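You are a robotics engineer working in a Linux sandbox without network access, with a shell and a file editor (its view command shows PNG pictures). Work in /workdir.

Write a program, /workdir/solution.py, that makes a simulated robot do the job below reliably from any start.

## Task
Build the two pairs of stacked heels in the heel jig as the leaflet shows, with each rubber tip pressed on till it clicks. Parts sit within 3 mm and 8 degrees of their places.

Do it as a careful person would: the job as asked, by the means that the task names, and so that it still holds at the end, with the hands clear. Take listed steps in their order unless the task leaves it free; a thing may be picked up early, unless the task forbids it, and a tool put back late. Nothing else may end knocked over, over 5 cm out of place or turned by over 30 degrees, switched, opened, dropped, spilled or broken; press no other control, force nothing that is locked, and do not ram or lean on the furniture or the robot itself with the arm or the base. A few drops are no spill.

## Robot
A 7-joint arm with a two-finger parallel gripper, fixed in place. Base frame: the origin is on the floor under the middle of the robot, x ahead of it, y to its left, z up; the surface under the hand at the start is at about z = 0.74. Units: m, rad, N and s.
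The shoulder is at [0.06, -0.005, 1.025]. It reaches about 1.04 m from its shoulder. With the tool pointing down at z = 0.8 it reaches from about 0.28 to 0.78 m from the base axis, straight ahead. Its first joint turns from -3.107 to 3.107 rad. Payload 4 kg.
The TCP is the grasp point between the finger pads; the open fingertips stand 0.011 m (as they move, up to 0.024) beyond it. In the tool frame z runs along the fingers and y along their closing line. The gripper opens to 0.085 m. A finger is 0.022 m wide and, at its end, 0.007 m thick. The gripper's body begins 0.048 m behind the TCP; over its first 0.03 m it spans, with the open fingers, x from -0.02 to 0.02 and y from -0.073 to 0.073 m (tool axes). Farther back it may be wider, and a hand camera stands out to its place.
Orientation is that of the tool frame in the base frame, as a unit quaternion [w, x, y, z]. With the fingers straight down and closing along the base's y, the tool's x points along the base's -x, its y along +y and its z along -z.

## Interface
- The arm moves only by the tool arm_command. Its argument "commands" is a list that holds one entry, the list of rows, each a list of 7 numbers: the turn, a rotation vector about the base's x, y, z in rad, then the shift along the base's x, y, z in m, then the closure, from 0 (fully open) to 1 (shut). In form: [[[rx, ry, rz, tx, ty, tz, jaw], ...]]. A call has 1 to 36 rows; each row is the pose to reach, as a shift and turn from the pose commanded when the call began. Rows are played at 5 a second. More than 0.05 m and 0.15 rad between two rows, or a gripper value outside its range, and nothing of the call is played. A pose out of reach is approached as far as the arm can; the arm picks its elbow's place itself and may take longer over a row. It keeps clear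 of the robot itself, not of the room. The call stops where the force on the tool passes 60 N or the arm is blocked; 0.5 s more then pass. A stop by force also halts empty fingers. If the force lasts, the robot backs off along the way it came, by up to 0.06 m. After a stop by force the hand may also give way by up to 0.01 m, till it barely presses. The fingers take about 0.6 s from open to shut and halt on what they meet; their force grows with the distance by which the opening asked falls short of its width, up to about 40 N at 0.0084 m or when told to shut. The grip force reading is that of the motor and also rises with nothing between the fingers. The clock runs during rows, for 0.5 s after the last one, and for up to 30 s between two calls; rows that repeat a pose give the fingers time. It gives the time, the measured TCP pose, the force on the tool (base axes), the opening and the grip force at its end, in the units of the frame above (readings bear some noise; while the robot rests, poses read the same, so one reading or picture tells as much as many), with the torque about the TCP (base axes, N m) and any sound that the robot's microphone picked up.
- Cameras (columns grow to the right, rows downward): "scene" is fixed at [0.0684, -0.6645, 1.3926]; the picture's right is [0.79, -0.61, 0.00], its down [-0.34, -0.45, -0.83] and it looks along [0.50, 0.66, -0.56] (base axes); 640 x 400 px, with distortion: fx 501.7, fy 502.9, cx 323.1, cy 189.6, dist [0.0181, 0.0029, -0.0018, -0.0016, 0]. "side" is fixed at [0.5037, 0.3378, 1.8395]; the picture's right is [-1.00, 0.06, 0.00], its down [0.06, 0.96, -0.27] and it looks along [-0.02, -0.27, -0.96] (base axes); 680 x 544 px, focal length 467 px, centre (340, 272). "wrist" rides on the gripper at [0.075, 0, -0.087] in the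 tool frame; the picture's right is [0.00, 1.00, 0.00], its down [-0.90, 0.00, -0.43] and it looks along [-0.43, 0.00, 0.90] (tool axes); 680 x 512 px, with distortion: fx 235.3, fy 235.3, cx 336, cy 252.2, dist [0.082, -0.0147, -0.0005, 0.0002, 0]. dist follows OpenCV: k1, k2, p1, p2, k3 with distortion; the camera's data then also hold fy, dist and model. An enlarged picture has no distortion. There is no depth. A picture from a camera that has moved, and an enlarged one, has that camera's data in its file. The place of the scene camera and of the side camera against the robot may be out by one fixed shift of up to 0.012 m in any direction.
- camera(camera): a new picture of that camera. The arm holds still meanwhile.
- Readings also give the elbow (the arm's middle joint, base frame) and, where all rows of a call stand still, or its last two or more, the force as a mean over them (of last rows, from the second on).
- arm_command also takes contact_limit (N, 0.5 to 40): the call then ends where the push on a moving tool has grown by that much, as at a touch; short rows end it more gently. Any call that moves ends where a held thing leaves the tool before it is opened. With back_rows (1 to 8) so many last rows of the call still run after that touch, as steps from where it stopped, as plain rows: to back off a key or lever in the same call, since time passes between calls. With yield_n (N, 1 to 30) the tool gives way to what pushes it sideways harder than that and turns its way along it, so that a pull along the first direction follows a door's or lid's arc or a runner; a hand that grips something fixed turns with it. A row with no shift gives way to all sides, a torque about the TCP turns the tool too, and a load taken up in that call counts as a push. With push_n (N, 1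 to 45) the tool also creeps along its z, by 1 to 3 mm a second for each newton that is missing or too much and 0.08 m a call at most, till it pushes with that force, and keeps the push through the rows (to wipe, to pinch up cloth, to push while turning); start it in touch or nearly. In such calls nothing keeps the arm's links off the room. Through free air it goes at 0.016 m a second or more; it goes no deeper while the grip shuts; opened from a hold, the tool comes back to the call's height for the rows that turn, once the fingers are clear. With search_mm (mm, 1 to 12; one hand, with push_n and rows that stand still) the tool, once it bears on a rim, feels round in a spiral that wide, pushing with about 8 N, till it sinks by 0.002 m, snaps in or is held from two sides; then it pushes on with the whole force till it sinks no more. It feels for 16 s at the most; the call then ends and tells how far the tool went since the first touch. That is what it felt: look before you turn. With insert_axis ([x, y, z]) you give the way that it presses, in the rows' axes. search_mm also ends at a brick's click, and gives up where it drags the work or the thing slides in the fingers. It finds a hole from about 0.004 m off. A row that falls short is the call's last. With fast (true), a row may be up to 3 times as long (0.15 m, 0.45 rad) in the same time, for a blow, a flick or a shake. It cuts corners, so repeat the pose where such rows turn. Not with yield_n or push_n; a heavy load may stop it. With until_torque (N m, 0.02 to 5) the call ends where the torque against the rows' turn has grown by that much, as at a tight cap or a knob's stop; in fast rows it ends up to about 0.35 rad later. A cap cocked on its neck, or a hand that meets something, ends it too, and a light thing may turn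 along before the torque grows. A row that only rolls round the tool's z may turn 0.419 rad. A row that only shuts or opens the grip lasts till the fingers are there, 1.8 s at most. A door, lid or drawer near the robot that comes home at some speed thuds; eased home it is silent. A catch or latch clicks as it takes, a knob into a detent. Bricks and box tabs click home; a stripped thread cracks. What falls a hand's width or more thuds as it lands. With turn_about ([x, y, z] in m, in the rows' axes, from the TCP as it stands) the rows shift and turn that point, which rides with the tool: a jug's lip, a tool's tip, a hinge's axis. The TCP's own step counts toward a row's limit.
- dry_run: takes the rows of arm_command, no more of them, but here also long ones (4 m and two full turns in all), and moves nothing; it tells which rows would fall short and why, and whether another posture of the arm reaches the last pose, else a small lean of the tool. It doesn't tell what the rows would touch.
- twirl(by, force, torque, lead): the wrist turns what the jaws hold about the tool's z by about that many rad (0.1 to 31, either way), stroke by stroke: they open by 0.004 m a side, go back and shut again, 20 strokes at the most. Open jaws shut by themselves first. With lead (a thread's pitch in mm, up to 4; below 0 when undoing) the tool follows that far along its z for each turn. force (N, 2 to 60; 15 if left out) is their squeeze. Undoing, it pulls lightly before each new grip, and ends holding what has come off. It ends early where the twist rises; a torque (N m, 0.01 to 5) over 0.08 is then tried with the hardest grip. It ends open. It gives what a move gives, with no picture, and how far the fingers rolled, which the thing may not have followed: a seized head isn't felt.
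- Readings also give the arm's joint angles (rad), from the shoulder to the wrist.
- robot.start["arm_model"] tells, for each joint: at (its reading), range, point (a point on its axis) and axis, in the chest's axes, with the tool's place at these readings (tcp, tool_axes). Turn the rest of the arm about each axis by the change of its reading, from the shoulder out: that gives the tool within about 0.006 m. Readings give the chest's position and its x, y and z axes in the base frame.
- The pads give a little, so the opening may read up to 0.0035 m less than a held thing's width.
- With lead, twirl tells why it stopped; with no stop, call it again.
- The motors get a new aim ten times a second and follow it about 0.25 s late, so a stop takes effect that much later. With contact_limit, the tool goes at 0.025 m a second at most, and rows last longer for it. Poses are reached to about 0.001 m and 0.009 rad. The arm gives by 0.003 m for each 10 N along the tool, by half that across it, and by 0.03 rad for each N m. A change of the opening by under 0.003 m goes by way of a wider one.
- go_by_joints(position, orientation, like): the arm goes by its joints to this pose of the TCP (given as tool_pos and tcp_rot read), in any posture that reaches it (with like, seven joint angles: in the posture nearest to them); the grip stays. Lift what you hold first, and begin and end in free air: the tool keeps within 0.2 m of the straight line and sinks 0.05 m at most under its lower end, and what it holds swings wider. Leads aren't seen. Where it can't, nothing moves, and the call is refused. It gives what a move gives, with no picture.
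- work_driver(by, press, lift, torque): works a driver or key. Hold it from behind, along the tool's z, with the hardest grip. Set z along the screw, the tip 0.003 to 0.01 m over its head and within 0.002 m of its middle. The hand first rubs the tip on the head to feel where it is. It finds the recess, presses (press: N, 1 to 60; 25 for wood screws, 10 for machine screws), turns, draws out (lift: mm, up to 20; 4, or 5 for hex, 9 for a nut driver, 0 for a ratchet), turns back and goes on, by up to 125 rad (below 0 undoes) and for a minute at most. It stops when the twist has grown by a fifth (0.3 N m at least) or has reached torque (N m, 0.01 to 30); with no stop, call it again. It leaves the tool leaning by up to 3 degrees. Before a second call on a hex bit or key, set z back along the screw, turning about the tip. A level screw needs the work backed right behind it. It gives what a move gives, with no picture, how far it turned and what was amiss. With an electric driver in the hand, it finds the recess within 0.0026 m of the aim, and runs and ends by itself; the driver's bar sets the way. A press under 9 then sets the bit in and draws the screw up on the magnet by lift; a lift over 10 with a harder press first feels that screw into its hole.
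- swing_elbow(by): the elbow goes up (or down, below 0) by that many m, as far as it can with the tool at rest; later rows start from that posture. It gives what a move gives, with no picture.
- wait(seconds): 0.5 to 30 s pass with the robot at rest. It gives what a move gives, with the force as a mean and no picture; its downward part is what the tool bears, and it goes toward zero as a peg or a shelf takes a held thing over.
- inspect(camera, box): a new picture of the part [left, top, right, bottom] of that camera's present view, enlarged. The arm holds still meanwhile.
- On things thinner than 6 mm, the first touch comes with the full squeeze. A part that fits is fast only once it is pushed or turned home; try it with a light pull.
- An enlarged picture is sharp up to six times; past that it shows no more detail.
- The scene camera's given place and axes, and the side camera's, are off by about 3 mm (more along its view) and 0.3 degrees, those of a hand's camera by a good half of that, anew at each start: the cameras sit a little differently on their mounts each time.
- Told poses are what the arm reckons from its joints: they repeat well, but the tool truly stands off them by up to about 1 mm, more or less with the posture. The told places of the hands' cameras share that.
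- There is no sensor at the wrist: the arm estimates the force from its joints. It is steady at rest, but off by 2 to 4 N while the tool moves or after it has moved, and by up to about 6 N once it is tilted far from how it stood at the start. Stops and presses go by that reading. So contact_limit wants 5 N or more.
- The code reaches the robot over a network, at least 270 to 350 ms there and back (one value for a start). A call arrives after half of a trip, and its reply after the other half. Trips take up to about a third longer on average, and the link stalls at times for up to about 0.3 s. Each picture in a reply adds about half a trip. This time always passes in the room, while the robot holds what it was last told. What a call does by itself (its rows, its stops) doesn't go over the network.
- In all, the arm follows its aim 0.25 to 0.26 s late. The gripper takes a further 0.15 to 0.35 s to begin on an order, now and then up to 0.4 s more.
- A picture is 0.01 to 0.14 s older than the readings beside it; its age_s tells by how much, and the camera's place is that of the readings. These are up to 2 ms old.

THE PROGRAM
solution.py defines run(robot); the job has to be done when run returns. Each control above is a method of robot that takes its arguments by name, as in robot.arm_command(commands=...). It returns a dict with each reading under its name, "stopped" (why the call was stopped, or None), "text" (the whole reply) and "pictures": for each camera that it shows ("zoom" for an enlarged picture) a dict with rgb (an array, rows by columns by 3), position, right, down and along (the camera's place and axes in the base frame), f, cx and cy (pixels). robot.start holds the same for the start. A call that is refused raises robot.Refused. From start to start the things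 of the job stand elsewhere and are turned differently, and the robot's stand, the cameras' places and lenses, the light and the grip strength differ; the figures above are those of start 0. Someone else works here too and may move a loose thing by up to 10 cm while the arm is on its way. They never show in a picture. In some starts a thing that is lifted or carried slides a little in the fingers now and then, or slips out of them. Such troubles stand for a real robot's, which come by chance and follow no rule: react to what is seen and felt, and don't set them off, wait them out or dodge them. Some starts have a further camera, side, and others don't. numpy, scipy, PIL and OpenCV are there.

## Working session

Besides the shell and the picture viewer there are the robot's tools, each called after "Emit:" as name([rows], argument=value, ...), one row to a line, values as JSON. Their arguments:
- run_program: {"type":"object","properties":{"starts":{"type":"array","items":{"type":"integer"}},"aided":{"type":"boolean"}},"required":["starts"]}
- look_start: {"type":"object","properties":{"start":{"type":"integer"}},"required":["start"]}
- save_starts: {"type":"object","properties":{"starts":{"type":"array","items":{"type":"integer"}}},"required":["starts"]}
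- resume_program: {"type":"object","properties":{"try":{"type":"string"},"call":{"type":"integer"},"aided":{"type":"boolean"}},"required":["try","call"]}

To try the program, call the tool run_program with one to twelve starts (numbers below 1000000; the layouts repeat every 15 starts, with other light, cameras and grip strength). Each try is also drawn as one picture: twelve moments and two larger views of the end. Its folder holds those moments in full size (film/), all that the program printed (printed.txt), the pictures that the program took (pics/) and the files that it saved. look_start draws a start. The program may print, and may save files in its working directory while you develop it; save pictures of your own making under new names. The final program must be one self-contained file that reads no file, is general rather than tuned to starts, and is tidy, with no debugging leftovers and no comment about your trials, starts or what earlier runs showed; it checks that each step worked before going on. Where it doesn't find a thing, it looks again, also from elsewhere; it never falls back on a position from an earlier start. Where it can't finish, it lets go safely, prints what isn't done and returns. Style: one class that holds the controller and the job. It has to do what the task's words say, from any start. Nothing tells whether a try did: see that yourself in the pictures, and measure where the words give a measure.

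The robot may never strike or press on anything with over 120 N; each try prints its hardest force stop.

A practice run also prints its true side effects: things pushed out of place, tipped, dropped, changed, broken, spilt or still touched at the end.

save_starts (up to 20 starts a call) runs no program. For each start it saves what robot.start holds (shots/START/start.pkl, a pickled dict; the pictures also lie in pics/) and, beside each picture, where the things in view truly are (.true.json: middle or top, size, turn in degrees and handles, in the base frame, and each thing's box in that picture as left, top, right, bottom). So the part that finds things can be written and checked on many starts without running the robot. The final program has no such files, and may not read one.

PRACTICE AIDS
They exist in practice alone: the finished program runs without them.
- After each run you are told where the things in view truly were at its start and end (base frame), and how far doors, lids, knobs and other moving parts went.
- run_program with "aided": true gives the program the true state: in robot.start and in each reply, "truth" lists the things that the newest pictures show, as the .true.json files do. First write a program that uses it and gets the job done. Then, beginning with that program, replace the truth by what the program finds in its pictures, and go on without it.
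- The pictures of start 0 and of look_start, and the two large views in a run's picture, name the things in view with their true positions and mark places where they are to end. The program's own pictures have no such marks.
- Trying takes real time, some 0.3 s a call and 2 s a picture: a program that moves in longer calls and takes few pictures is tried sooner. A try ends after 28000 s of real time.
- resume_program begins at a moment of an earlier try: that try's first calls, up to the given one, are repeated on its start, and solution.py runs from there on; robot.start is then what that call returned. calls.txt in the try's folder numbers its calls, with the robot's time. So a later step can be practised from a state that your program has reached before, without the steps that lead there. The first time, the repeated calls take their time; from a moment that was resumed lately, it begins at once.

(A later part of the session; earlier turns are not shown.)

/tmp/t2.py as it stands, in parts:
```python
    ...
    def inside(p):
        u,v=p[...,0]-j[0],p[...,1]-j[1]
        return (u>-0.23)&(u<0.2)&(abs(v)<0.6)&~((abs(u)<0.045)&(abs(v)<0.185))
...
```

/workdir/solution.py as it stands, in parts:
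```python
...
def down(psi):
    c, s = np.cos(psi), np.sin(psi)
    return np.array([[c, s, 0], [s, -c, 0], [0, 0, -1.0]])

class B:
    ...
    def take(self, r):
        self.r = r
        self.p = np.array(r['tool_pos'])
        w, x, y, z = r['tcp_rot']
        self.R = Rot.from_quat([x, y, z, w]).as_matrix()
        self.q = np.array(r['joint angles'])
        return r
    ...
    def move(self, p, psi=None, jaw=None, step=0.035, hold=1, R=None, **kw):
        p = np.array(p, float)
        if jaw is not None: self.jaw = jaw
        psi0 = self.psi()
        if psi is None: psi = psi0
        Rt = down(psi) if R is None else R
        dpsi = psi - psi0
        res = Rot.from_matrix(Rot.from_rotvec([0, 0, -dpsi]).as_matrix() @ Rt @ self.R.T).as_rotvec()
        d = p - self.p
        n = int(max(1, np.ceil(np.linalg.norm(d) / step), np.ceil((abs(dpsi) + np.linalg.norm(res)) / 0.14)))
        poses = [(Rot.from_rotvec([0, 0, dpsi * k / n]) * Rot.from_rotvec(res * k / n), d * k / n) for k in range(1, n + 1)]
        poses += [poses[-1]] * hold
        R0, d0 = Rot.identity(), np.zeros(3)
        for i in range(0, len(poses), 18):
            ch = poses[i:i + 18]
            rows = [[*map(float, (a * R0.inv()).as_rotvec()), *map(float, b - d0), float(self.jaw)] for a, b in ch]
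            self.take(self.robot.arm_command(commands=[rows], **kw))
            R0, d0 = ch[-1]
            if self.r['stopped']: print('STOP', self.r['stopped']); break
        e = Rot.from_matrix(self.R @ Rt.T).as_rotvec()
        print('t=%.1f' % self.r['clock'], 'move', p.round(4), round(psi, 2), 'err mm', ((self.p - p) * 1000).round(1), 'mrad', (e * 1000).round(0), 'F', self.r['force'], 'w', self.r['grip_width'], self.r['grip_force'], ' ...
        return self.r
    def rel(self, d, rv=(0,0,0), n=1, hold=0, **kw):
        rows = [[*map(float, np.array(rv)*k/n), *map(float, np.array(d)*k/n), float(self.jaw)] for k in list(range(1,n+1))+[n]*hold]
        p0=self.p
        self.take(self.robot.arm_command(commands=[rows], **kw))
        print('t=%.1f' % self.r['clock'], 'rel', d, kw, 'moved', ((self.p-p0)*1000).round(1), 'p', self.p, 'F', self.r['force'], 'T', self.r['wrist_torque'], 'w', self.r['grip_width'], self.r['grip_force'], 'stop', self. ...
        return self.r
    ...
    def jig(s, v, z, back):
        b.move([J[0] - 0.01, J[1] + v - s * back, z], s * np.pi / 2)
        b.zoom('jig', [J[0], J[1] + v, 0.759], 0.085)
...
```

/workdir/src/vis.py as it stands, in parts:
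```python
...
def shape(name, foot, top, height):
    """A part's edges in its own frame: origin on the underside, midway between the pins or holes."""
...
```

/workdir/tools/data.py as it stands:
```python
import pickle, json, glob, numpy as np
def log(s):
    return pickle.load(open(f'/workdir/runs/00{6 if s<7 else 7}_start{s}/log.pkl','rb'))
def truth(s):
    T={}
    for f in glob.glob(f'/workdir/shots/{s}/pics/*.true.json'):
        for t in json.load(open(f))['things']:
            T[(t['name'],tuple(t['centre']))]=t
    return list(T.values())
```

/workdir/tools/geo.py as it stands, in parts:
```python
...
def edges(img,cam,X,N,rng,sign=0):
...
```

View /tmp/a.png

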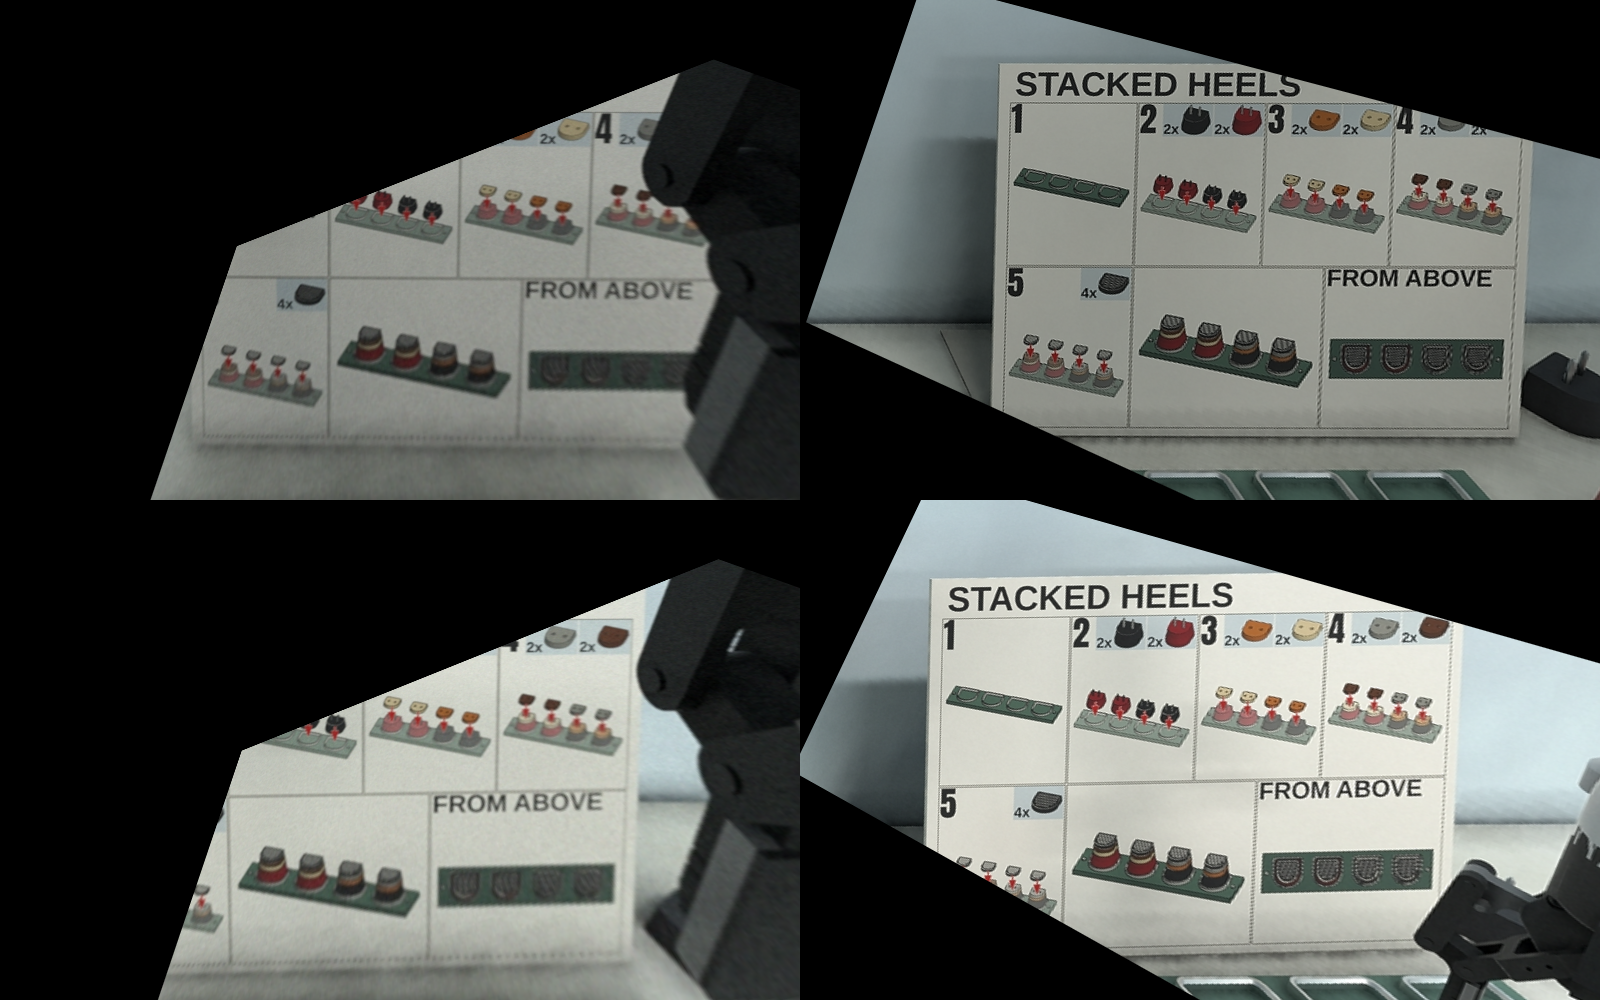

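```bash
cd /workdir; cat > src/main.py <<'E'
"""Builds the two pairs of stacked heels in the heel jig, step by step as the leaflet shows.

Everything is found with the wrist camera by laying edge models of the parts, the jig and the
leaflet over its pictures. A tool pose is [x, y, z, yaw, lean about tool x, lean about tool y],
where yaw is the direction of the hand's camera side.
"""
from types import SimpleNamespace as Record

import cv2
import numpy as np
from scipy.spatial.transform import Rotation

MM = 0.001
UP = np.array([0.0, 0.0, 1.0])
RISE = np.array([0.0, 0.0, 1.0, 0.0, 0.0, 0.0])
DOWNWARD = np.diag([1.0, -1.0, -1.0])
TABLE_HEIGHT = 0.74
FULL_OPENING = 0.0852
CAMERA_PLACE = np.array([0.075, 0.0, -0.087])
WIDE_BOX, CLEAR_BOX, CLOSE_BOX = [0, 0, 680, 512], [150, 0, 530, 286], [176, 110, 496, 351]


# ---------------------------------------------------------------- geometry

def turn(vector):
    return Rotation.from_rotvec(vector).as_matrix()


def spin(angle):
    return turn(angle * UP)


def unit(v):
    return v / np.maximum(np.linalg.norm(v, axis=-1, keepdims=True), 1e-12)


def wrap(angle):
    return (angle + np.pi) % (2 * np.pi) - np.pi


def heading(axes):
    return np.arctan2(axes[1, 0], axes[0, 0])


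def grid(*ranges):
    return np.stack(np.meshgrid(*ranges, indexing="ij"), -1).reshape(-1, len(ranges))


def span(half, step):
    return np.arange(-round(half / step), round(half / step) + 1) * step


def placed(thing, points):
    """Points of a thing's own frame, in the frame that it stands in."""
    return points @ thing.axes.T + thing.origin


def local(thing, points):
    return (points - thing.origin) @ thing.axes


def tool_frame(pose):
    return Record(axes=spin(pose[3]) @ DOWNWARD @ turn([pose[4], pose[5], 0]), origin=pose[:3])


def tool_pose(axes, origin, near):
    """The pose of a tool frame, with its yaw within half a turn of near."""
    _, _, z, w = Rotation.from_matrix(DOWNWARD @ axes).as_quat()
    yaw = near + wrap(-2 * np.arctan2(z, w) - near)
    return np.r_[origin, yaw, Rotation.from_matrix((spin(yaw) @ DOWNWARD).T @ axes).as_rotvec()[:2]]


def trace(poses, step):
    """The way through poses, cut into steps short enough for one row each."""
    way = []
    for a, b in zip(poses, poses[1:]):
        d = b - a
        count = int(np.ceil(max(np.linalg.norm(d[:3]) / step, np.linalg.norm(d[3:]) / 0.13, 0.5)))
        way += [a + d * k / count for k in range(1, count + 1)]
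    return way


def finger_reach(opening):
    """How far the fingertips stand beyond the TCP; they swing on a link of 57.5 mm."""
    return np.sqrt(0.0575 ** 2 - (opening / 2 - 0.0057) ** 2) - 0.0332


def hand_boxes(opening):
    """Low and high corners of boxes round the hand (tool frame). The first eight are the fingers."""
    tip, h = finger_reach(opening), opening / 2
    finger = [(0.011, h, h + 0.008, tip - 0.008, tip), (0.012, h, h + 0.014, tip - 0.04, tip - 0.007),
              (0.02, max(h - 0.02, 0), h + 0.033, tip - 0.07, tip - 0.038), (0.02, 0, 0.072, -0.105, tip - 0.065)]
    boxes = [((-x, s * a, low), (x, s * b, high)) for s in (-1, 1) for x, a, b, low, high in finger]
    boxes += [((-0.04, -0.045, -0.2), (0.04, 0.045, -0.065)), ((-0.055, -0.02, -0.14), (0, 0.02, -0.075)),
              ((0, -0.022, -0.13), (0.1, 0.022, -0.08)), ((0, -0.045, -0.2), (0.08, 0.045, -0.135)),
              ((-0.05, -0.05, -0.36), (0.05, 0.05, -0.2))]
    return np.sort(boxes, axis=1)


def corners(boxes):
    return np.where(grid(*[[False, True]] * 3), boxes[:, None, 1], boxes[:, None, 0])


# ---------------------------------------------------------------- the things of the job

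def d_outline(half, flat, rear, z, corner=4.0):
    """Points and anticlockwise tangents round a D whose flat side faces +y. Sizes are in mm."""
    side = np.linspace(rear + half, flat - corner, 7)
    arc = np.linspace(np.pi, 2 * np.pi, 21)[1:-1]
    points = ([(half, y) for y in side] + [(x, flat) for x in np.linspace(1, -1, 12) * (half - corner)]
              + [(-half, y) for y in side[::-1]] + [(half * np.cos(a), rear + half + half * np.sin(a)) for a in arc])
    tangents = [(0, 1)] * 7 + [(-1, 0)] * 12 + [(0, -1)] * 7 + [(-np.sin(a), np.cos(a)) for a in arc]
    return np.c_[points, np.full(len(points), z)] * MM, np.c_[tangents, np.zeros(len(points))]


def part_form(name, foot, top, height, marks=(), pins=(), grip=1.7):
    """A part in its own frame, whose origin is on the underside between the pins or holes. Sizes are in mm.

    marks are (x, y, tangent) along edges on the top face; grip is the fingertips' height on the part.
    """
    low, tangents = d_outline(*foot, 0)
    high, _ = d_outline(*top, height - 0.3)
    marks = np.array([(x * MM, y * MM, height * MM, *along, 0) for x, y, along in marks]).reshape(-1, 6)
    body = np.r_[low, (low + high) / 2, high, high * [0.5, 0.5, 1], np.reshape(pins, (-1, 3)) * MM]
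    return Record(name=name, foot=low, top=high, tangents=tangents, marks=marks, body=body, height=height * MM,
                  grip=grip * MM, middle=np.array([0, (foot[1] + foot[2]) / 2 * MM, 0]))


HOLES = [(x + 2.96 * np.cos(a), 2.96 * np.sin(a), (-np.sin(a), np.cos(a)))
         for x in (-10, 10) for a in np.arange(12) * np.pi / 6]
TREAD = [(x, 12.25 - 7 * rib + 1.65 * side, (side, 0)) for rib in range(4) for side in (-1, 1) for x in (-10, 0, 10)]
CORE = part_form("core", (27, 24, -32), (23.5, 22, -27), 32, pins=grid([-12, 12], [-2, 2], [40, 48, 55]), grip=16)
LOWER = part_form("lift", (23.5, 22, -27), (22.26, 20.95, -25.6), 9, HOLES)
UPPER = part_form("lift", (22.5, 21.4, -25.6), (21.4, 20.6, -23.9), 9, HOLES)
TIP = part_form("tip", (21.5, 20.9, -24.2), (20.7, 20.3, -23), 9, TREAD)

# The leaflet's steps, with the colours for the pockets from left to right.
STEPS = [("red", "red", "black", "black"), ("cream", "cream", "orange", "orange"),
         ("brown", "brown", "grey", "grey"), ("rubber",) * 4]
FORMS = dict(red=CORE, black=CORE, cream=LOWER, orange=LOWER, brown=UPPER, grey=UPPER, rubber=TIP)
# Log colour against the table: brightness, red over green, green over blue.
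TINTS = dict(red=(-0.82, 0.85, -0.13), black=(-1.0, -0.02, -0.08), cream=(-0.06, 0.07, 0.15), orange=(-0.54, 0.42, 0.5),
             brown=(-0.9, 0.32, 0.18), grey=(-0.3, 0.0, -0.03), rubber=(-1.18, 0.0, -0.06))

# The jig's frame lies on the table under its middle, with y toward the leaflet.
PLATE = np.array([[-179, -44, 0], [179, 36, 12]]) * MM
POCKETS = grid(span(1.5, 0.5)[::2] * 84.2, [0], [12]) * MM
RIM_POINTS, RIM_TANGENTS = d_outline(32.14, 29.12, -37.12, 7.2, corner=9)
RIM_POINTS, RIM_TANGENTS = (POCKETS[:, None] + RIM_POINTS).reshape(-1, 3), np.tile(RIM_TANGENTS, (4, 1))
JIG_BODY = np.r_[RIM_POINTS, grid(np.linspace(*PLATE[:, 0], 73), np.linspace(*PLATE[:, 1], 9), [0.005, 0.012])]

# The leaflet's frame lies on the table under the middle of its lower edge. It leans back.
SHEET = np.array([[1, 0, 0], [0, np.sin(np.radians(18)), np.cos(np.radians(18))]])
SHEET_BODY = np.r_[grid(span(0.21, 0.01), np.linspace(0, 0.297, 31)) @ SHEET,
                   [p for p in grid([-0.21, 0.21], np.arange(0, 0.19, 0.01), np.arange(0, 0.29, 0.01))
                    if abs(p[1] - 0.092) < 0.092 * (1 - p[2] / 0.283)]]
PRINTED_LINES = [(grid(span(0.19, 0.01), [0.0075, 0.136, 0.265]), SHEET[0]),
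                 (grid([-0.202, -0.101, 0.202], np.arange(0.015, 0.26, 0.008)), SHEET[1]),
                 (grid([0.0, 0.101], np.arange(0.14, 0.26, 0.008)), SHEET[1]),
                 (grid([0.051], np.arange(0.015, 0.13, 0.008)), SHEET[1])]


# ---------------------------------------------------------------- pictures

def make_view(picture, mount):
    u, _, vt = np.linalg.svd([picture["right"], picture["down"], picture["along"]])
    log = np.log(picture["rgb"].astype(np.float32) + 12)
    free = np.zeros(log.shape[:2], np.float32)
    free[4:-4, 4:-4] = 1
    view = Record(told=(np.array(picture["position"]), u @ vt), focal=picture["f"], log=log, free=free,
                  centre=np.array([picture["cx"], picture["cy"]]), smooth=cv2.GaussianBlur(log, (0, 0), 1.0))
    return mounted(view, mount)


def mounted(view, mount):
    """The view with the camera shifted and turned on its mount."""
    eye, axes = view.told
    return Record(**{**vars(view), "eye": eye + mount[:3] @ axes, "axes": turn(mount[3:]).T @ axes})


def project(view, points):
    v = (points - view.eye) @ view.axes.T
    return v[..., :2] / np.maximum(v[..., 2:], 0.005) * view.focal + view.centre


def without(view, bodies):
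    """The view with what these convex bodies cover marked as hidden."""
    free = view.free.copy()
    for body in bodies:
        cv2.fillConvexPoly(free, cv2.convexHull(project(view, body).clip(-9999, 9999).astype(np.int32)), 0)
    return Record(**{**vars(view), "free": free})


def sample(image, pixels):
    rows = pixels.reshape(-1, pixels.shape[-2], 2).astype(np.float32)
    return cv2.remap(image, rows, None, cv2.INTER_LINEAR).reshape(pixels.shape[:-1] + image.shape[2:])


def shown(view, points):
    return sample(view.free, project(view, points)) > 0.5


def normals(view, points, tangents):
    """Pixels of edge points, and their outward normals in the picture."""
    pixels = project(view, points)
    along = unit(project(view, points + 1e-4 * tangents) - pixels)
    return pixels, along[..., ::-1] * [-1, 1]


def edge_fields(view, distance):
    """A soft and a sharp map of the doubled edge direction; its length is near 1 on a clear edge."""
    blur = max(0.6 * MM * view.focal / distance, 1.0)
    image = cv2.GaussianBlur(view.log, (0, 0), blur)
    gx, gy = (cv2.Sobel(image, cv2.CV_32F, *d, scale=np.hypot(blur, 0.8) * 0.31) for d in ((1, 0), (0, 1)))
    xx, yy, xy = (gx * gx).sum(2), (gy * gy).sum(2), (gx * gy).sum(2)
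    sharp = np.dstack([xx - yy, 2 * xy]) * (view.free / (xx + yy + 0.04))[..., None]
    return cv2.GaussianBlur(sharp, (0, 0), 1.5 * blur), sharp


def agreement(field, pixels, normal):
    values = sample(field, pixels)
    return values[..., 0] * (normal[..., 0] ** 2 - normal[..., 1] ** 2) + values[..., 1] * 2 * normal.prod(-1)


def nearest_edges(image, pixels, normal, sign, reach):
    """Offset (px) and strength of the edge along each normal. A sign of 1 asks for a darker inside."""
    steps = np.arange(-np.ceil(reach) - 1, np.ceil(reach) + 1.1, 0.5)
    line = pixels[:, None] + steps[:, None] * normal[:, None]
    profile = sum(sample(image, line + k * normal[:, None, ::-1] * [1, -1]) for k in (-1.5, 0, 1.5)) / 3
    slope = profile[:, 2:] - profile[:, :-2]
    size = np.linalg.norm(slope, axis=2) * (slope.sum(2) * sign[:, None] >= 0)
    before, here, after, steps = size[:, :-2], size[:, 1:-1], size[:, 2:], steps[2:-2]
    peaks = np.where((here >= before) & (here >= after), here, 0)
    best = np.arange(len(pixels)), np.argmax(peaks * np.exp(-(steps / reach) ** 2), 1)
    shift = (before - after)[best] / np.minimum((before + after - 2 * here)[best], -1e-9) / 4
    return steps[best[1]] + np.clip(shift, -0.5, 0.5), peaks[best]


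def fit_edges(model, start, spread, reaches):
    """Adjusts parameters till model(x), a list of (view, points, tangents, signs), lies on the pictures' edges.

    spread is how far each may stray from start; reaches are the search distances of the rounds, in mm.
    Gives the parameters and the share of the points in view that lie on an edge.
    """
    x, spread = np.array(start, float), np.array(spread)
    for reach in reaches:
        found = []
        for view, points, tangents, sign in model(x):
            limit = max(reach * MM * view.focal / np.median(abs((points - view.eye) @ view.axes[2])), 1.5)
            pixels, normal = normals(view, points, tangents)
            offset, size = nearest_edges(view.smooth, pixels, normal, sign, limit)
            found.append(np.c_[pixels + offset[:, None] * normal, normal / max(limit / 4, 0.5),
                               size ** 2 / (size ** 2 + 0.03 ** 2), shown(view, points)])
        found = np.concatenate(found)
        weight = found[:, 4] * found[:, 5]

        def misses(x):
            pixels = np.concatenate([project(view, points) for view, points, _, _ in model(x)])
            return ((pixels - found[:, :2]) * found[:, 2:4]).sum(1)

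        miss, step = misses(x), np.zeros(len(x))
        slopes = np.array([(misses(x + d) - miss) * 1e3 for d in np.diag(spread) * 1e-3])
        for _ in range(5):
            weighted = slopes * weight / (1 + (miss + step @ slopes) ** 2)
            step = -np.linalg.solve(weighted @ slopes.T + np.eye(len(x)), weighted @ miss + (x - start) / spread)
        x += step * spread
    return x, (weight * (abs(misses(x)) < 2)).sum() / max(found[:, 5].sum(), 1)


def visible_edges(form, eye):
    """Points, tangents and signs of the edges of a part that show from eye (in the part's frame)."""
    side = (np.cross(form.tangents, form.top - form.foot) * unit(eye - form.foot)).sum(1)
    foot, top = side > 0, (side <= 0) | (side > 2 * MM)
    return (np.r_[form.foot[foot], form.top[top], form.marks[:, :3]],
            np.r_[form.tangents[foot], form.tangents[top], form.marks[:, 3:]],
            np.r_[np.zeros(foot.sum() + top.sum()), -np.ones(len(form.marks)) * (1 if form is TIP else -1)])


def search(view, field, form, middles, attitudes):
    """The part that suits the picture best among all these places and attitudes."""
    best, centre = Record(score=-np.inf), middles.mean(0)
    for axes in attitudes:
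        points, tangents, _ = visible_edges(form, (view.eye - centre) @ axes)
        points = (points - form.middle) @ axes.T
        _, normal = normals(view, points + centre, tangents @ axes.T)
        scores = agreement(field, project(view, middles[:, None] + points), normal).mean(1)
        if scores.max() > best.score:
            best = Record(form=form, axes=axes, origin=middles[scores.argmax()] - axes @ form.middle,
                          score=scores.max())
    return best


def settle(view, part, spread, reaches=(1.5, 1.0, 1.0, 0.7)):
    """The part fitted closely to the picture. spread: shifts along and turns about its own axes."""
    points, tangents, sign = visible_edges(part.form, local(part, view.eye))

    def moved(x):
        return Record(**{**vars(part), "axes": part.axes @ turn(x[3:]), "origin": placed(part, x[:3])})

    def model(x):
        return [(view, placed(moved(x), points), tangents @ moved(x).axes.T, sign)]

    x, share = fit_edges(model, np.zeros(6), spread, reaches)
    return Record(**{**vars(moved(x)), "share": share})


def round_spots(view, field, z):
    """Places at height z that are ringed by edges at about a part's radius."""
    step = 2 * MM
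    rough = grid(np.arange(0.1, 1.1, 0.02), span(0.9, 0.02), [z])
    rough = rough[shown(view, rough)]
    if len(rough) < 2:
        return np.zeros((0, 3))
    xs, ys = (np.arange(rough[:, i].min() - 0.03, rough[:, i].max() + 0.03, step) for i in (0, 1))
    points = grid(xs, ys, [z]).reshape(len(xs), len(ys), 3)
    ring = (grid(span(0.03, step), span(0.03, step)) @ [1, 1j]).reshape(31, 31)
    total = 0
    for angle in np.arange(8) * np.pi / 8:
        strength = np.maximum(agreement(field, *normals(view, points, spin(angle)[:, 1])), 0) ** 2
        sector = np.exp(-((abs(ring) - 0.024) / 0.005) ** 4) * (abs(wrap(2 * (np.angle(ring) - angle))) <= np.pi / 8)
        total = total + np.sqrt(np.maximum(cv2.filter2D(strength, -1, sector / sector.sum()), 0)) / 8
    total = cv2.GaussianBlur(total, (0, 0), 1.5)
    return points[(total >= cv2.dilate(total, np.ones((15, 15)))) & (total > 0.19) & shown(view, points)]


def lying_part(view, fields, form, spot):
    """The best flat-lying part of this form near spot."""
    rough = search(view, fields[0], form, spot + grid(span(0.016, 0.002), span(0.016, 0.002), [0]),
                   [spin(a) for a in np.arange(40) * np.pi / 20])
    near = placed(rough, form.middle) + grid(span(0.0024, 0.0006), span(0.0024, 0.0006), [0])
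    return search(view, fields[1], form, near, [spin(a) @ rough.axes for a in span(0.15, 0.03)])


def colour_of(view, part, names):
    """The nearest of these colours to the part's top face, judged against the table round it."""
    around = placed(part, np.concatenate([part.form.foot * k for k in (1.5, 1.9, 2.3)]))
    table = sample(view.smooth, project(view, around))[shown(view, around)]
    table = np.median(table[table.sum(1) >= np.percentile(table.sum(1), 60)], axis=0)
    r, g, b = np.median(sample(view.smooth, project(view, placed(part, part.form.top * [0.8, 0.8, 1]))), axis=0) - table
    tint = np.array([(r + g + b) / 3, r - g, g - b])
    return min(names, key=lambda name: np.linalg.norm((tint - TINTS[name]) * [0.35, 1, 1]))


def green_plate(view, z):
    """Rough place and yaw of the jig's green plate on a table at height z."""
    step = 3 * MM
    xs, ys = np.arange(0.15, 1.1, step), span(0.6, step)
    points = grid(xs, ys, [z + PLATE[1, 2]]).reshape(len(xs), len(ys), 3)
    green = np.clip((sample(view.smooth, project(view, points)) @ [-0.5, 1, -0.5] - 0.09) / 0.06, 0, 1)
    window = grid(span(0.12, step), span(0.21, step), [0]).reshape(81, 141, 3)
    best = (-np.inf, None)
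    for yaw in span(0.3, 0.02) - np.pi / 2:
        beyond = np.maximum(PLATE[0] - window @ spin(yaw), window @ spin(yaw) - PLATE[1])[..., :2].max(-1)
        pattern = (beyond < 0) - 1.0 * ((beyond >= 0) & (beyond < 0.015))
        scores = cv2.filter2D(green * shown(view, points), -1, pattern, borderType=cv2.BORDER_CONSTANT)
        if scores.max() > best[0]:
            best = scores.max(), np.r_[points.reshape(-1, 3)[scores.argmax(), :2], z, yaw]
    return best[1]


def fit_rims(views, start, spread, reaches):
    """Fits the jig's place and yaw and the camera's mount (ten numbers) to the pockets' bright rims."""
    def model(x):
        axes = spin(x[3])
        return [(mounted(view, x[4:]), RIM_POINTS @ axes.T + x[:3], RIM_TANGENTS @ axes.T, -np.ones(len(RIM_POINTS)))
                for view in views]
    return fit_edges(model, start, spread, reaches)


def leaflet_behind(view, jig):
    """The leaflet's frame, from the lines printed on it, and how well they match."""
    field = edge_fields(view, 0.4)[0]
    points = np.concatenate([line @ SHEET for line, _ in PRINTED_LINES])
    tangents = np.concatenate([np.tile(along, (len(line), 1)) for line, along in PRINTED_LINES])
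    origins = placed(jig, grid(span(0.13, 0.003), np.arange(0.04, 0.16, 0.003), [0]))
    best = Record(score=-np.inf)
    for yaw in span(0.18, 0.015):
        axes = jig.axes @ spin(yaw)
        _, normal = normals(view, points @ axes.T + origins.mean(0), tangents @ axes.T)
        scores = agreement(field, project(view, origins[:, None] + points @ axes.T), normal).mean(1)
        if scores.max() > best.score:
            best = Record(axes=axes, origin=origins[scores.argmax()], score=scores.max())
    return best


def long_edge(views, jig, nearest, farthest):
    """Where the clearest edge along the table lies between two distances from the jig (its y)."""
    depths = np.arange(nearest, farthest, 0.001)
    along = np.r_[np.arange(-0.5, -0.27, 0.005), np.arange(0.27, 0.5, 0.005)]
    points = placed(jig, grid(depths, along, [0])[:, [1, 0, 2]]).reshape(len(depths), -1, 3)
    scores = sum(agreement(edge_fields(view, 0.3)[0], *normals(view, points, jig.axes[:, 0])) for view in views)
    return depths[scores.mean(1).argmax()]


# ---------------------------------------------------------------- the controller and the job

class HeelBuilder:
    """Drives the arm and builds the heels. A RuntimeError means that the present attempt has to be given up."""

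    def __init__(self, robot):
        self.robot = robot
        model = robot.start["arm_model"]
        joints = np.array(model["point"])
        self.shoulder = joints[1] + robot.start["chest position"]
        self.arm_length = np.linalg.norm(joints[3] - joints[1]) + np.linalg.norm(joints[5] - joints[3])
        self.hand_length = np.linalg.norm(model["tcp"] - joints[5])
        self.mount = np.zeros(6)
        self.jig = self.leaflet = self.held = None
        self.front = self.wall = None
        self.loose = []
        self.stacks = [[] for _ in POCKETS]
        self.jaw = 0.0
        self.note(robot.start)

    # ------------------------------------------------------------ moving

    def note(self, reply):
        w, x, y, z = reply["tcp_rot"]
        self.tool = Record(axes=Rotation.from_quat([x, y, z, w]).as_matrix(), origin=np.array(reply["tool_pos"]))
        self.joints = np.array(reply["joint angles"])
        self.pose = tool_pose(self.tool.axes, self.tool.origin, self.joints[6] + self.bearing(self.tool.origin))
        self.opening = reply["grip_width"]
        return reply

    def bearing(self, point):
        return np.arctan2(point[1] - self.shoulder[1], point[0] - self.shoulder[0])

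    def play(self, way, **options):
        """Runs through the poses of way and gives the last reply; it ends early where a call is stopped."""
        base = self.tool
        for first in range(0, len(way), 23):
            frames = [tool_frame(pose) for pose in way[first:first + 23]]
            rows = [[*Rotation.from_matrix(frame.axes @ base.axes.T).as_rotvec().tolist(),
                     *(frame.origin - base.origin).tolist(), float(self.jaw)] for frame in frames]
            reply = self.note(self.robot.arm_command(commands=[rows], **options))
            if reply["stopped"]:
                break
            base = frames[-1]
        return reply

    def move(self, *poses, step=0.035):
        """Moves through free air, pausing at each corner so as not to cut it."""
        way = []
        for a, b in zip([self.pose, *poses], poses):
            if not way or abs(b - a).max() > 0.002:
                way += trace([a, b], step) + [b]
        stopped = self.play(way)["stopped"]
        if stopped or np.linalg.norm(self.pose[:3] - poses[-1][:3]) > 0.02:
            raise RuntimeError(stopped or "the arm fell short of a pose")

    def feel(self, pose, limit):
        """Moves slowly toward pose and ends where the push has grown by limit."""
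        return self.play(trace([self.pose, pose], 0.004), contact_limit=limit)

    def set_opening(self, opening):
        self.jaw = float(np.clip(1 - opening / FULL_OPENING, 0, 1))
        self.play([self.pose] * 3)

    def take_posture(self, point, yaw, tilt):
        """Goes to a high pose in the posture that has the elbow on top and the last joint near its middle."""
        pose = np.r_[point, yaw, 0, tilt]
        x, y, z, w = Rotation.from_matrix(tool_frame(pose).axes).as_quat()
        like = [-self.bearing(point), 0.15, 0, 1.6, 0, 1.4 - tilt, yaw - self.bearing(point)]
        self.note(self.robot.go_by_joints(position=list(map(float, point)), orientation=[w, x, y, z],
                                          like=list(map(float, like))))

    # ------------------------------------------------------------ keeping clear

    def reachable(self, pose, spare=0.02):
        wrist = pose[:3] - self.hand_length * tool_frame(pose).axes[:, 2]
        return (0.255 < np.linalg.norm(wrist - self.shoulder) < self.arm_length - spare
                and abs(pose[3] - self.bearing(pose)) < 2.45)

    def obstacles(self, leave_out=None):
        """Points on all that stands on the table, each with the room that it needs."""
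        parts = [part for part in sum(self.stacks, self.loose) if part is not leave_out]
        small = np.concatenate([placed(self.jig, JIG_BODY)] + [placed(part, part.form.body) for part in parts])
        return np.r_[np.c_[small, np.zeros(len(small))],
                     np.c_[placed(self.leaflet, SHEET_BODY), np.full(len(SHEET_BODY), 0.007)]]

    def clearance(self, poses, opening, obstacles, load=None):
        """The least gap between the hand, with what it holds, and the obstacles and the wall."""
        boxes = hand_boxes(opening)
        if load:
            body = placed(load, load.form.body)
            boxes = np.r_[boxes, [[body.min(0), body.max(0)]]]
        tips, least = corners(boxes).reshape(-1, 3), 0.03
        for pose in poses:
            frame = tool_frame(pose)
            hand = placed(frame, tips)
            near = obstacles[((obstacles[:, :3] > hand.min(0) - 0.04) & (obstacles[:, :3] < hand.max(0) + 0.04)).all(1)]
            points = local(frame, near[:, :3])[:, None]
            gaps = np.linalg.norm(np.maximum(np.maximum(boxes[:, 0] - points, points - boxes[:, 1]), 0), axis=2)
            least = min(least, (gaps - near[:, 3:]).min(initial=1), self.wall - local(self.jig, hand)[:, 1].max())
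            if least <= 0:
                break
        return least

    def route(self, start, goal, opening, load=None):
        """Corners of a clear way: up, across in front of the leaflet, and down. None if there is none."""
        obstacles = self.obstacles()

        def drawn_back(pose, lane):
            back = max(local(self.jig, pose[:3])[1] - lane, 0)
            return pose - np.r_[back * self.jig.axes[:, 1], 0, 0, 0]

        def lifted(pose, z):
            return pose + RISE * max(z - pose[2], 0)

        for z in self.jig.origin[2] + np.array([0.045, 0.065, 0.09, 0.115, 0.16] if load else [0.115, 0.16]):
            for lane in ((-0.1, -0.14, -0.06) if load else ()) + (1, 0, -0.05, -0.1, -0.15):
                a, b = lifted(start, z), lifted(goal, z)
                across = [drawn_back(a, lane), drawn_back(b, lane)]
                if load:
                    across.insert(1, np.r_[across[1][:2], a[2], across[1][3:]])
                poses = [a, *across, b]
                way = trace(poses, 0.015)
                if all(self.reachable(p, 0.01) for p in way) and self.clearance(way, opening, obstacles, load) > 0.006:
                    return poses + [goal]
        return None

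    def travel(self, goal, opening=None):
        """Goes to goal by a clear way; an empty hand takes the given opening as it goes."""
        poses = self.route(self.pose, goal, max(self.opening, opening or 0), self.held)
        if poses is None:
            raise RuntimeError("there is no clear way for the hand")
        if opening:
            self.move(poses.pop(0))
            self.jaw = 1 - opening / FULL_OPENING
        self.move(*poses, step=0.03 if self.held else 0.04)

    # ------------------------------------------------------------ looking

    def picture(self, box):
        """A new picture from the wrist camera, in which the fingers are marked as hidden."""
        view = make_view(self.robot.inspect(camera="wrist", box=box)["pictures"]["zoom"], self.mount)
        view.whole = view.free
        return without(view, placed(self.tool, corners(hand_boxes(self.opening)[[0, 1, 2, 4, 5, 6]])))

    def look_at(self, point, distance=0.34):
        """Brings the camera over a point of the table, as upright as the reach allows, and takes a picture."""
        obstacles = self.obstacles()
        for slant in np.radians([0, 6, 12, 20, 28, 36, 45]):
            for yaw in self.bearing(point) + np.array([0, 0.5, -0.5]):
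                pose = np.r_[0, 0, 0, yaw, 0, slant + 0.1]
                eye = point + distance * (np.cos(slant) * UP - np.sin(slant) * spin(yaw)[:, 0])
                pose[:3] = eye - tool_frame(pose).axes @ CAMERA_PLACE
                if (self.reachable(pose) and self.clearance([pose], self.opening, obstacles) > 0.015
                        and self.route(self.pose, pose, self.opening)):
                    self.travel(pose)
                    return self.picture(CLEAR_BOX)
        return None

    def find_jig(self):
        """Finds the jig and the leaflet from high up, looking from several places if need be."""
        for y, yaw, tilt in ((0, 0, 0.5), (0.12, 0, 0.4), (-0.12, 0, 0.4), (0, 0.5, 0.6), (0, -0.5, 0.6)):
            self.take_posture(np.array([0.46, y, 1.1]), yaw, tilt)
            view = self.picture(WIDE_BOX)
            for z in TABLE_HEIGHT + np.array([0, 0.02, -0.02, 0.04, -0.04]):
                x, share = fit_rims([view], np.r_[green_plate(view, z), self.mount],
                                    [0.01, 0.01, 0.005, 0.05] + [1e-6] * 6, (6, 4, 3, 2))
                if share > 0.8:
                    self.jig = Record(axes=spin(x[3]), origin=x[:3])
                    self.leaflet = leaflet_behind(view, self.jig)
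                    if self.leaflet.score > 0.12:
                        self.wall = local(self.jig, self.leaflet.origin)[1] + 0.1
                        return
        raise RuntimeError("the jig and its leaflet were not found")

    def calibrate(self):
        """Measures the jig and the camera's mount from both sides, and feels the height of a pocket's floor."""
        x, views = np.r_[self.jig.origin, heading(self.jig.axes), self.mount], []
        spread = np.array([0.01, 0.01, 0.003, 0.05] + [0.0015] * 3 + [0.003] * 3)
        for side in (1, -1):
            yaw = heading(self.jig.axes) + np.pi * (side < 0)
            for along, height in ((-0.11, 0.11), (-0.03, 0.14), (0.06, 0.12)):
                self.travel(np.r_[placed(self.jig, np.array([side * along, -0.01, height])), yaw, 0, 0])
                views.append(self.picture([190, 60, 482, 280]))
            x, share = fit_rims(views, np.r_[x[:4], self.mount], spread, (5, 4, 3, 2, 1, 1))
        above = np.r_[spin(x[3]) @ (POCKETS[1] + CORE.middle) + x[:3], yaw, 0, 0] + RISE * finger_reach(0.015)
        self.travel(above + RISE * 0.06, 0.015)
        self.move(above + RISE * 0.015)
        touched = self.feel(above - RISE * 0.015, 5)["stopped"]
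        x[2], spread[2] = self.pose[2] - finger_reach(self.opening) - POCKETS[1, 2], 1e-5
        self.move(above + RISE * 0.08)
        self.set_opening(FULL_OPENING)
        x, share = fit_rims(views, np.r_[x[:4], self.mount], spread * ([1] * 4 + [2] * 6), (5, 4, 3, 2, 1, 1, 0.7))
        if not touched or share < 0.7:
            raise RuntimeError("the jig could not be measured")
        self.jig, self.mount = Record(axes=spin(x[3]), origin=x[:3]), x[4:]

    def on_table(self, point):
        x, y, _ = local(self.jig, point)
        across, back, _ = local(self.leaflet, point)
        return (self.front < y < self.wall and abs(x) < 0.75 and not (abs(across) < 0.21 and back > 0)
                and not (abs(x) < PLATE[1, 0] and PLATE[0, 1] < y < PLATE[1, 1]))

    def scan(self, view):
        """Brings the list of loose parts up to date with a picture."""
        z = self.jig.origin[2]
        fields = edge_fields(view, 1.15 * (view.eye[2] - z))
        view = without(view, [placed(self.leaflet, SHEET_BODY)]
                       + [placed(part, part.form.body) for part in sum(self.stacks, [])])
        seen = []
        for spot in filter(self.on_table, round_spots(view, fields[1], z + 0.01)):
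            part = max((lying_part(view, fields, form, spot - 0.01 * UP) for form in (CORE, UPPER, TIP)),
                       key=lambda part: part.score)
            if part.score < 0.52 or not self.on_table(part.origin):
                continue
            part.colour = colour_of(view, part, [name for name in FORMS if FORMS[name].name == part.form.name])
            part.form = FORMS[part.colour]
            seen.append(settle(view, part, [0.003, 0.003, 1e-5, 1e-5, 1e-5, 0.1]))
        self.loose = [part for part in self.loose if not shown(view, placed(part, part.form.body * 1.1)).all()]
        for part in sorted(seen, key=lambda part: part.score):
            rivals = [other for other in self.loose if np.linalg.norm(other.origin - part.origin) < 0.035]
            if not rivals or shown(view, placed(part, part.form.body)).mean() > 0.9:
                self.loose = [other for other in self.loose if not any(other is rival for rival in rivals)] + [part]

    def survey(self, shift=0.0):
        """Looks over the whole table for loose parts; shift moves the points of view along it."""
        stations = [(-0.42, 0.06), (-0.3, -0.1), (0, -0.1), (0.3, -0.1), (0.42, 0.06)]
        if local(self.jig, self.pose[:3])[0] > 0:
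            stations.reverse()
        views = [self.look_at(placed(self.jig, np.array([x + shift, y, 0]))) for x, y in stations]
        views = [view for view in views if view]
        if self.front is None:
            self.front = long_edge(views, self.jig, -0.4, -0.1)
            self.wall = long_edge(views, self.jig, 0.12, 0.4) - 0.008
        for view in views:
            self.scan(view)

    # ------------------------------------------------------------ picking up

    def grasp(self, part, angle, tilt, margin):
        """A grasp with the camera side turned by angle from the part's x. At 0 and pi a pad lies on the flat."""
        form = part.form
        yaw = self.bearing(part.origin) + wrap(heading(part.axes) + angle - self.bearing(part.origin))
        level = form.foot + (form.top - form.foot) * form.grip / form.height
        outline = placed(part, level) @ spin(yaw)
        low, high = outline[:, 1].min(), outline[:, 1].max()
        along = np.mean([outline[abs(outline[:, 1] - side) < 0.7 * MM, 0].mean() for side in (low, high)])
        pose = np.r_[0, 0, 0, yaw, 0, tilt]
        axes, reach = tool_frame(pose).axes, finger_reach(high - low)
        pose[:3] = spin(yaw) @ [along, (low + high) / 2, 0] - axes @ [-0.011 * np.sin(2 * tilt), 0, reach]
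        pose[2] = outline[:, 2].mean() - (axes @ [-0.011, 0, reach])[2]
        return Record(part=part, angle=angle, tilt=tilt, margin=margin, pose=pose, width=high - low,
                      opening=high - low + 2 * margin, hover=pose + RISE * (0.06 if form is CORE else 0.04))

    def grasp_room(self, grasp, obstacles):
        if not (self.reachable(grasp.pose, 0.025) and self.reachable(grasp.pose + RISE * 0.08, 0.02)):
            return 0
        sink = finger_reach(grasp.width) - finger_reach(grasp.opening)
        return self.clearance([grasp.pose + RISE * h for h in (-sink, 0.015, 0.035, 0.06, 0.1)],
                              grasp.opening, obstacles)

    def best_grasp(self, part, for_fitting):
        """For fitting, an upright grasp across flat and round; else any that will do to move the part."""
        obstacles = self.obstacles(leave_out=part)
        angles = np.arange(2) * np.pi if for_fitting else np.arange(24) * np.pi / 12
        best, least = None, np.inf
        for tilt in np.radians([0] if for_fitting else [0, 10, 20, 28, 35, 42, 49]):
            for angle in angles:
                for margin in (0.008, 0.0045):
                    grasp = self.grasp(part, angle, tilt, margin)
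                    cost = (2 * tilt + 0.6 * abs(np.sin(2 * angle)) ** 0.5 + 0.2 * abs(np.cos(angle))
                            + 0.1 * abs(grasp.pose[3] - self.bearing(grasp.pose)) + 0.3 * (margin < 0.008))
                    room = self.grasp_room(grasp, obstacles) if cost < least else 0
                    cost += 100 * max(0.006 - room, 0)
                    if room > 0.002 and cost < least:
                        best, least = grasp, cost
        return best

    def pick(self, grasp):
        """Takes the part, after a close look shows it where it is expected."""
        self.travel(grasp.hover, grasp.opening)
        self.scan(self.picture(CLOSE_BOX))
        there = [part for part in self.loose
                 if part.colour == grasp.part.colour and np.linalg.norm(part.origin - grasp.part.origin) < 0.006
                 and abs(wrap(heading(part.axes) - heading(grasp.part.axes))) < 0.2]
        if not there or there[0] is grasp.part:
            self.suspect = grasp.part.origin
            raise RuntimeError("the part is not where it was")
        grasp = self.grasp(there[0], grasp.angle, grasp.tilt, grasp.margin)
        part = grasp.part
        self.move(grasp.pose + RISE * (part.form.height - part.form.grip + 0.008))
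        self.feel(grasp.pose, 7)
        if self.pose[2] - grasp.pose[2] > 0.003:
            raise RuntimeError("the fingers met something on the way down")
        self.set_opening(0)
        if abs(self.opening - grasp.width) > 0.005:
            self.set_opening(grasp.opening)
            raise RuntimeError("the fingers did not close on the part")
        self.loose = [other for other in self.loose if other is not part]
        self.held = Record(form=part.form, colour=part.colour, axes=self.tool.axes.T @ part.axes,
                           origin=local(self.tool, part.origin), grasp=grasp)
        self.held.origin[1] = local(tool_frame(grasp.pose), part.origin)[1]

    def check_hold(self, view):
        """Measures how the part now sits between the fingers."""
        view = Record(**{**vars(view), "free": view.whole})
        form, fields = self.held.form, edge_fields(view, 0.125)
        axes, middle = self.tool.axes @ self.held.axes, placed(self.tool, placed(self.held, form.middle))
        places = middle + grid(span(0.014, 0.001), [0], span(0.008, 0.002)) @ self.tool.axes.T
        part = search(view, fields[0], form, places, [turn(a * self.tool.axes[:, 1]) @ axes for a in span(0.6, 0.05)])
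        options = [settle(view, start, [0.003, 0.001, 0.001, 0.01, 0.05, 0.03])
                   for start in (Record(form=form, axes=axes, origin=middle - axes @ form.middle), part)]
        part = options[1] if options[1].share > options[0].share + 0.05 else options[0]
        if part.share < 0.4:
            raise RuntimeError("the part does not sit in the fingers as it should")
        self.held.axes, self.held.origin = self.tool.axes.T @ part.axes, local(self.tool, part.origin)
        return part

    # ------------------------------------------------------------ putting down

    def carrying_pose(self, place):
        """The tool pose that has the held part at place."""
        axes = place.axes @ self.held.axes.T
        return tool_pose(axes, place.origin - axes @ self.held.origin, self.bearing(place.origin))

    def release(self, place):
        part = Record(form=self.held.form, colour=self.held.colour, axes=place.axes, origin=place.origin)
        self.set_opening(self.opening + 0.016)
        self.held = None
        return part

    def set_aside(self):
        """Puts the held part on the nearest free spot of the table where it is easy to take again."""
        obstacles = self.obstacles()
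        spots = placed(self.jig, grid(span(0.45, 0.015), np.arange(self.front + 0.05, self.wall - 0.1, 0.015), [0]))
        spots = spots[[self.on_table(spot) for spot in spots]]
        low = obstacles[obstacles[:, 2] < self.jig.origin[2] + 0.02, :2]
        room = np.array([np.linalg.norm(low - spot[:2], axis=1).min() for spot in spots])
        cost = np.linalg.norm(spots - self.pose[:3], axis=1) + 10 * np.maximum(0.06 - room, 0)
        level = heading(self.tool.axes @ self.held.axes) - self.pose[3]
        for spot in spots[[i for i in cost.argsort() if room[i] > 0.036]]:
            if np.linalg.norm(spot[:2] - self.shoulder[:2]) > self.arm_length - 0.07:
                continue
            for swing in (0, 0.6, -0.6, 1.2, -1.2):
                place = Record(form=self.held.form, origin=spot, axes=spin(self.bearing(spot) + swing + level))
                pose = self.carrying_pose(place)
                if (self.reachable(pose) and self.clearance([pose], self.opening + 0.016, obstacles) > 0.004
                        and self.best_grasp(place, True)
                        and self.route(self.pose, pose + RISE * 0.02, self.opening, self.held)):
                    self.travel(pose + RISE * 0.02)
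                    self.feel(pose - RISE * 0.004, 5)
                    self.loose.append(self.release(place))
                    self.move(self.pose + RISE * 0.04)
                    return
        raise RuntimeError("there is no free spot on the table")

    def seat(self, pocket):
        """Where the next part of this pocket belongs."""
        height = sum(part.form.height for part in self.stacks[pocket])
        return Record(axes=self.jig.axes, origin=placed(self.jig, POCKETS[pocket] + height * UP))

    def fit(self, pocket):
        """Sets the held part into its pocket or over the pins; a tip is then pressed till it clicks."""
        form, seat = self.held.form, self.seat(pocket)
        entry = 0.007 if form is CORE else 0.067 - (seat.origin[2] - self.jig.origin[2])
        self.travel(self.carrying_pose(seat) + RISE * (entry + 0.012))
        for _ in range(3):
            view = self.picture(CLOSE_BOX)
            part = self.check_hold(view)
            view = without(view, [placed(p, p.form.body) for p in sum(self.stacks, [part])])
            x, share = fit_rims([view], np.r_[self.jig.origin, heading(self.jig.axes), self.mount],
                                [0.001, 0.001] + [1e-6] * 8, (2, 1, 1))
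            goal = self.carrying_pose(Record(axes=seat.axes, origin=seat.origin + x[:3] - self.jig.origin))
            self.move(goal + RISE * (entry + 0.007))
            self.move(goal + RISE * (entry + 0.002))
            self.feel(goal - RISE * 0.004, 9)
            if self.pose[2] - goal[2] < 0.003:
                break
            self.move(self.pose + RISE * (goal[2] + entry + 0.012 - self.pose[2]))
        else:
            raise RuntimeError("the part does not go into its place")
        if form is TIP:
            self.feel(self.pose - RISE * 0.02, 16)
        self.stacks[pocket].append(self.release(seat))
        self.move(self.pose + RISE * 0.06)

    # ------------------------------------------------------------ the job

    def do_one(self, step):
        """Fits one part of this step, or first brings one to where it can be taken for fitting."""
        waiting = [pocket for pocket, stack in enumerate(self.stacks) if len(stack) == step]
        wanted = [part for part in self.loose if part.colour in [STEPS[step][pocket] for pocket in waiting]]
        if not wanted:
            self.survey(shift=np.random.uniform(-0.08, 0.08))
            raise RuntimeError("a part was not found")
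        wanted.sort(key=lambda part: np.linalg.norm(part.origin - self.pose[:3]))
        for for_fitting in (True, False):
            for part in wanted:
                grasp = self.best_grasp(part, for_fitting)
                if grasp:
                    self.pick(grasp)
                    if for_fitting:
                        self.fit(next(pocket for pocket in waiting if STEPS[step][pocket] == part.colour))
                    else:
                        self.set_aside()
                    return
        raise RuntimeError("no grasp")

    def recover(self):
        if self.held and self.opening > 0.02:
            self.set_aside()
        self.held = None
        here = self.pose[:3].copy()
        self.move(self.pose + RISE * max(self.jig.origin[2] + 0.115 - self.pose[2], 0))
        self.set_opening(FULL_OPENING)
        view = self.look_at(np.r_[here[:2], self.jig.origin[2]])
        if view:
            self.scan(view)

    def build(self):
        self.find_jig()
        self.calibrate()
        self.survey()
        setbacks = 0
        for step in range(len(STEPS)):
            while any(len(stack) == step for stack in self.stacks):
                try:
                    self.do_one(step)
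                except RuntimeError as error:
                    print("Setback:", error)
                    setbacks += 1
                    if setbacks > 8:
                        raise
                    self.recover()
        self.look_at(self.jig.origin - 0.05 * self.jig.axes[:, 1])


def run(robot):
    HeelBuilder(robot).build()
E
cat > src/dev.py <<'E'


# ======== development tail ========
import pickle, time, traceback, functools
_log = open('log.txt', 'w')
np.set_printoptions(precision=4, suppress=True, linewidth=200)
def say(*a):
    _log.write(' '.join(map(str, a)) + '\n'); _log.flush()
_print = print
def print(*a):
    say('PRINT', *a); _print(*a)
_pics = []
class _Spy:
    def __init__(s, robot):
        s.r = robot; s.start = robot.start; s.Refused = robot.Refused; s.n = 0; s.t = 0; s.job = None
    def __getattr__(s, name):
        def call(**kw):
            r = getattr(s.r, name)(**kw); s.n += 1
            s.t = r.get('clock', s.t)
            if name == 'inspect':
                pic = dict(r['pictures']['zoom']); pic['rgb'] = cv2.imencode('.jpg', pic['rgb'], [cv2.IMWRITE_JPEG_QUALITY, 97])[1]
                j = s.job
                _pics.append(dict(n=s.n, pic=pic, truth=r.get('truth'), where=[f.name for f in traceback.extract_stack()[-5:-1]],
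                                  state=pickle.dumps({k: _plain(v) for k, v in vars(j).items() if k != 'robot'})))
                say(f'#{s.n} t={s.t:.1f} picture {len(_pics)-1}')
            elif 'tool_pos' in r:
                c = kw.get('commands')
                say(f'#{s.n} t={s.t:.1f}', name, (len(c[0]), np.round(c[0][-1], 4).tolist()) if c else '', {k: v for k, v in kw.items() if k != 'commands'}, 'p', r['tool_pos'], 'F', r['force'],
                    'w', r['grip_width'], r['grip_force'], 'q', np.round(r['joint angles'], 2).tolist(), ('HEARD ' + str(r['heard'])) if r.get('heard') else '', ('STOP ' + r['stopped']) if r['stopped'] else '')
            return r
        return call
def _plain(v):
    if isinstance(v, Record):
        if hasattr(v, 'foot'): return 'FORM:' + [k for k, f in dict(CORE=CORE, LOWER=LOWER, UPPER=UPPER, TIP=TIP).items() if f is v][0]
        return Record(**{k: _plain(x) for k, x in vars(v).items()})
    if isinstance(v, list): return [_plain(x) for x in v]
    return v
def _short(v):
    if isinstance(v, Record):
        if hasattr(v, 'part'): return f'grasp[{_short(v.part)} ang {np.degrees(v.angle):.0f} tilt {np.degrees(v.tilt):.0f} m {v.margin} w {v.width:.4f} pose {v.pose}]'
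        if hasattr(v, 'origin'):
            return f"[{getattr(v, 'colour', '')} {v.origin} yaw {np.degrees(heading(v.axes)):.1f} z {v.axes[:2, 2]} sc {getattr(v, 'score', 0):.2f} sh {getattr(v, 'share', 0):.2f}]"
        return 'rec'
    return str(v)
def _wrap(name, after=None):
    if not hasattr(HeelBuilder, name): return
    f = getattr(HeelBuilder, name)
    def g(self, *a, **k):
        say('>>', name, *map(_short, a))
        t = time.process_time()
        r = f(self, *a, **k)
        if after: say('<<', name, f'cpu {time.process_time() - t:.1f}', after(self, r))
        return r
    setattr(HeelBuilder, name, g)
_wrap('find_jig', lambda s, r: (_short(s.jig), _short(s.leaflet)))
_wrap('calibrate', lambda s, r: (_short(s.jig), s.mount * 1000))
_wrap('survey', lambda s, r: f'front {s.front} wall {s.wall} n {len(s.loose)}\n   ' + '\n   '.join(map(_short, s.loose)))
_wrap('scan', lambda s, r: len(s.loose))
_wrap('pick', lambda s, r: _short(s.held))
_wrap('check_hold', lambda s, r: (_short(r), 'in hand', _short(s.held)))
for _n in ('fit', 'set_aside', 'recover', 'release', 'check_stack', 'press', 'tidy_up', 'take_posture'): _wrap(_n, lambda s, r: _short(r))
_fr = fit_rims
def fit_rims(views, start, spread, reaches):
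    x, share = _fr(views, start, spread, reaches); say('   rims', (x - start)[:4] * 1000, round(share, 2)); return x, share
def run(robot):
    spy = _Spy(robot)
    job = spy.job = HeelBuilder(spy)
    try:
        job.build()
    except Exception:
        say(traceback.format_exc()); _print(traceback.format_exc()[-300:])
    finally:
        say('END t', spy.t, 'calls', spy.n)
        pickle.dump(_pics, open('pics.pkl', 'wb'))
E
cat > tools/build.sh <<'E'
cd /workdir
if [ "$1" = final ]; then cp src/main.py solution.py; else cat src/main.py src/dev.py > solution.py; fi
python3 -m py_compile solution.py && wc -l solution.py
E
sh tools/build.sh
cat > /tmp/t5.py <<'E'
import sys,time; sys.path[:0]=['/workdir/tools','/workdir/src']
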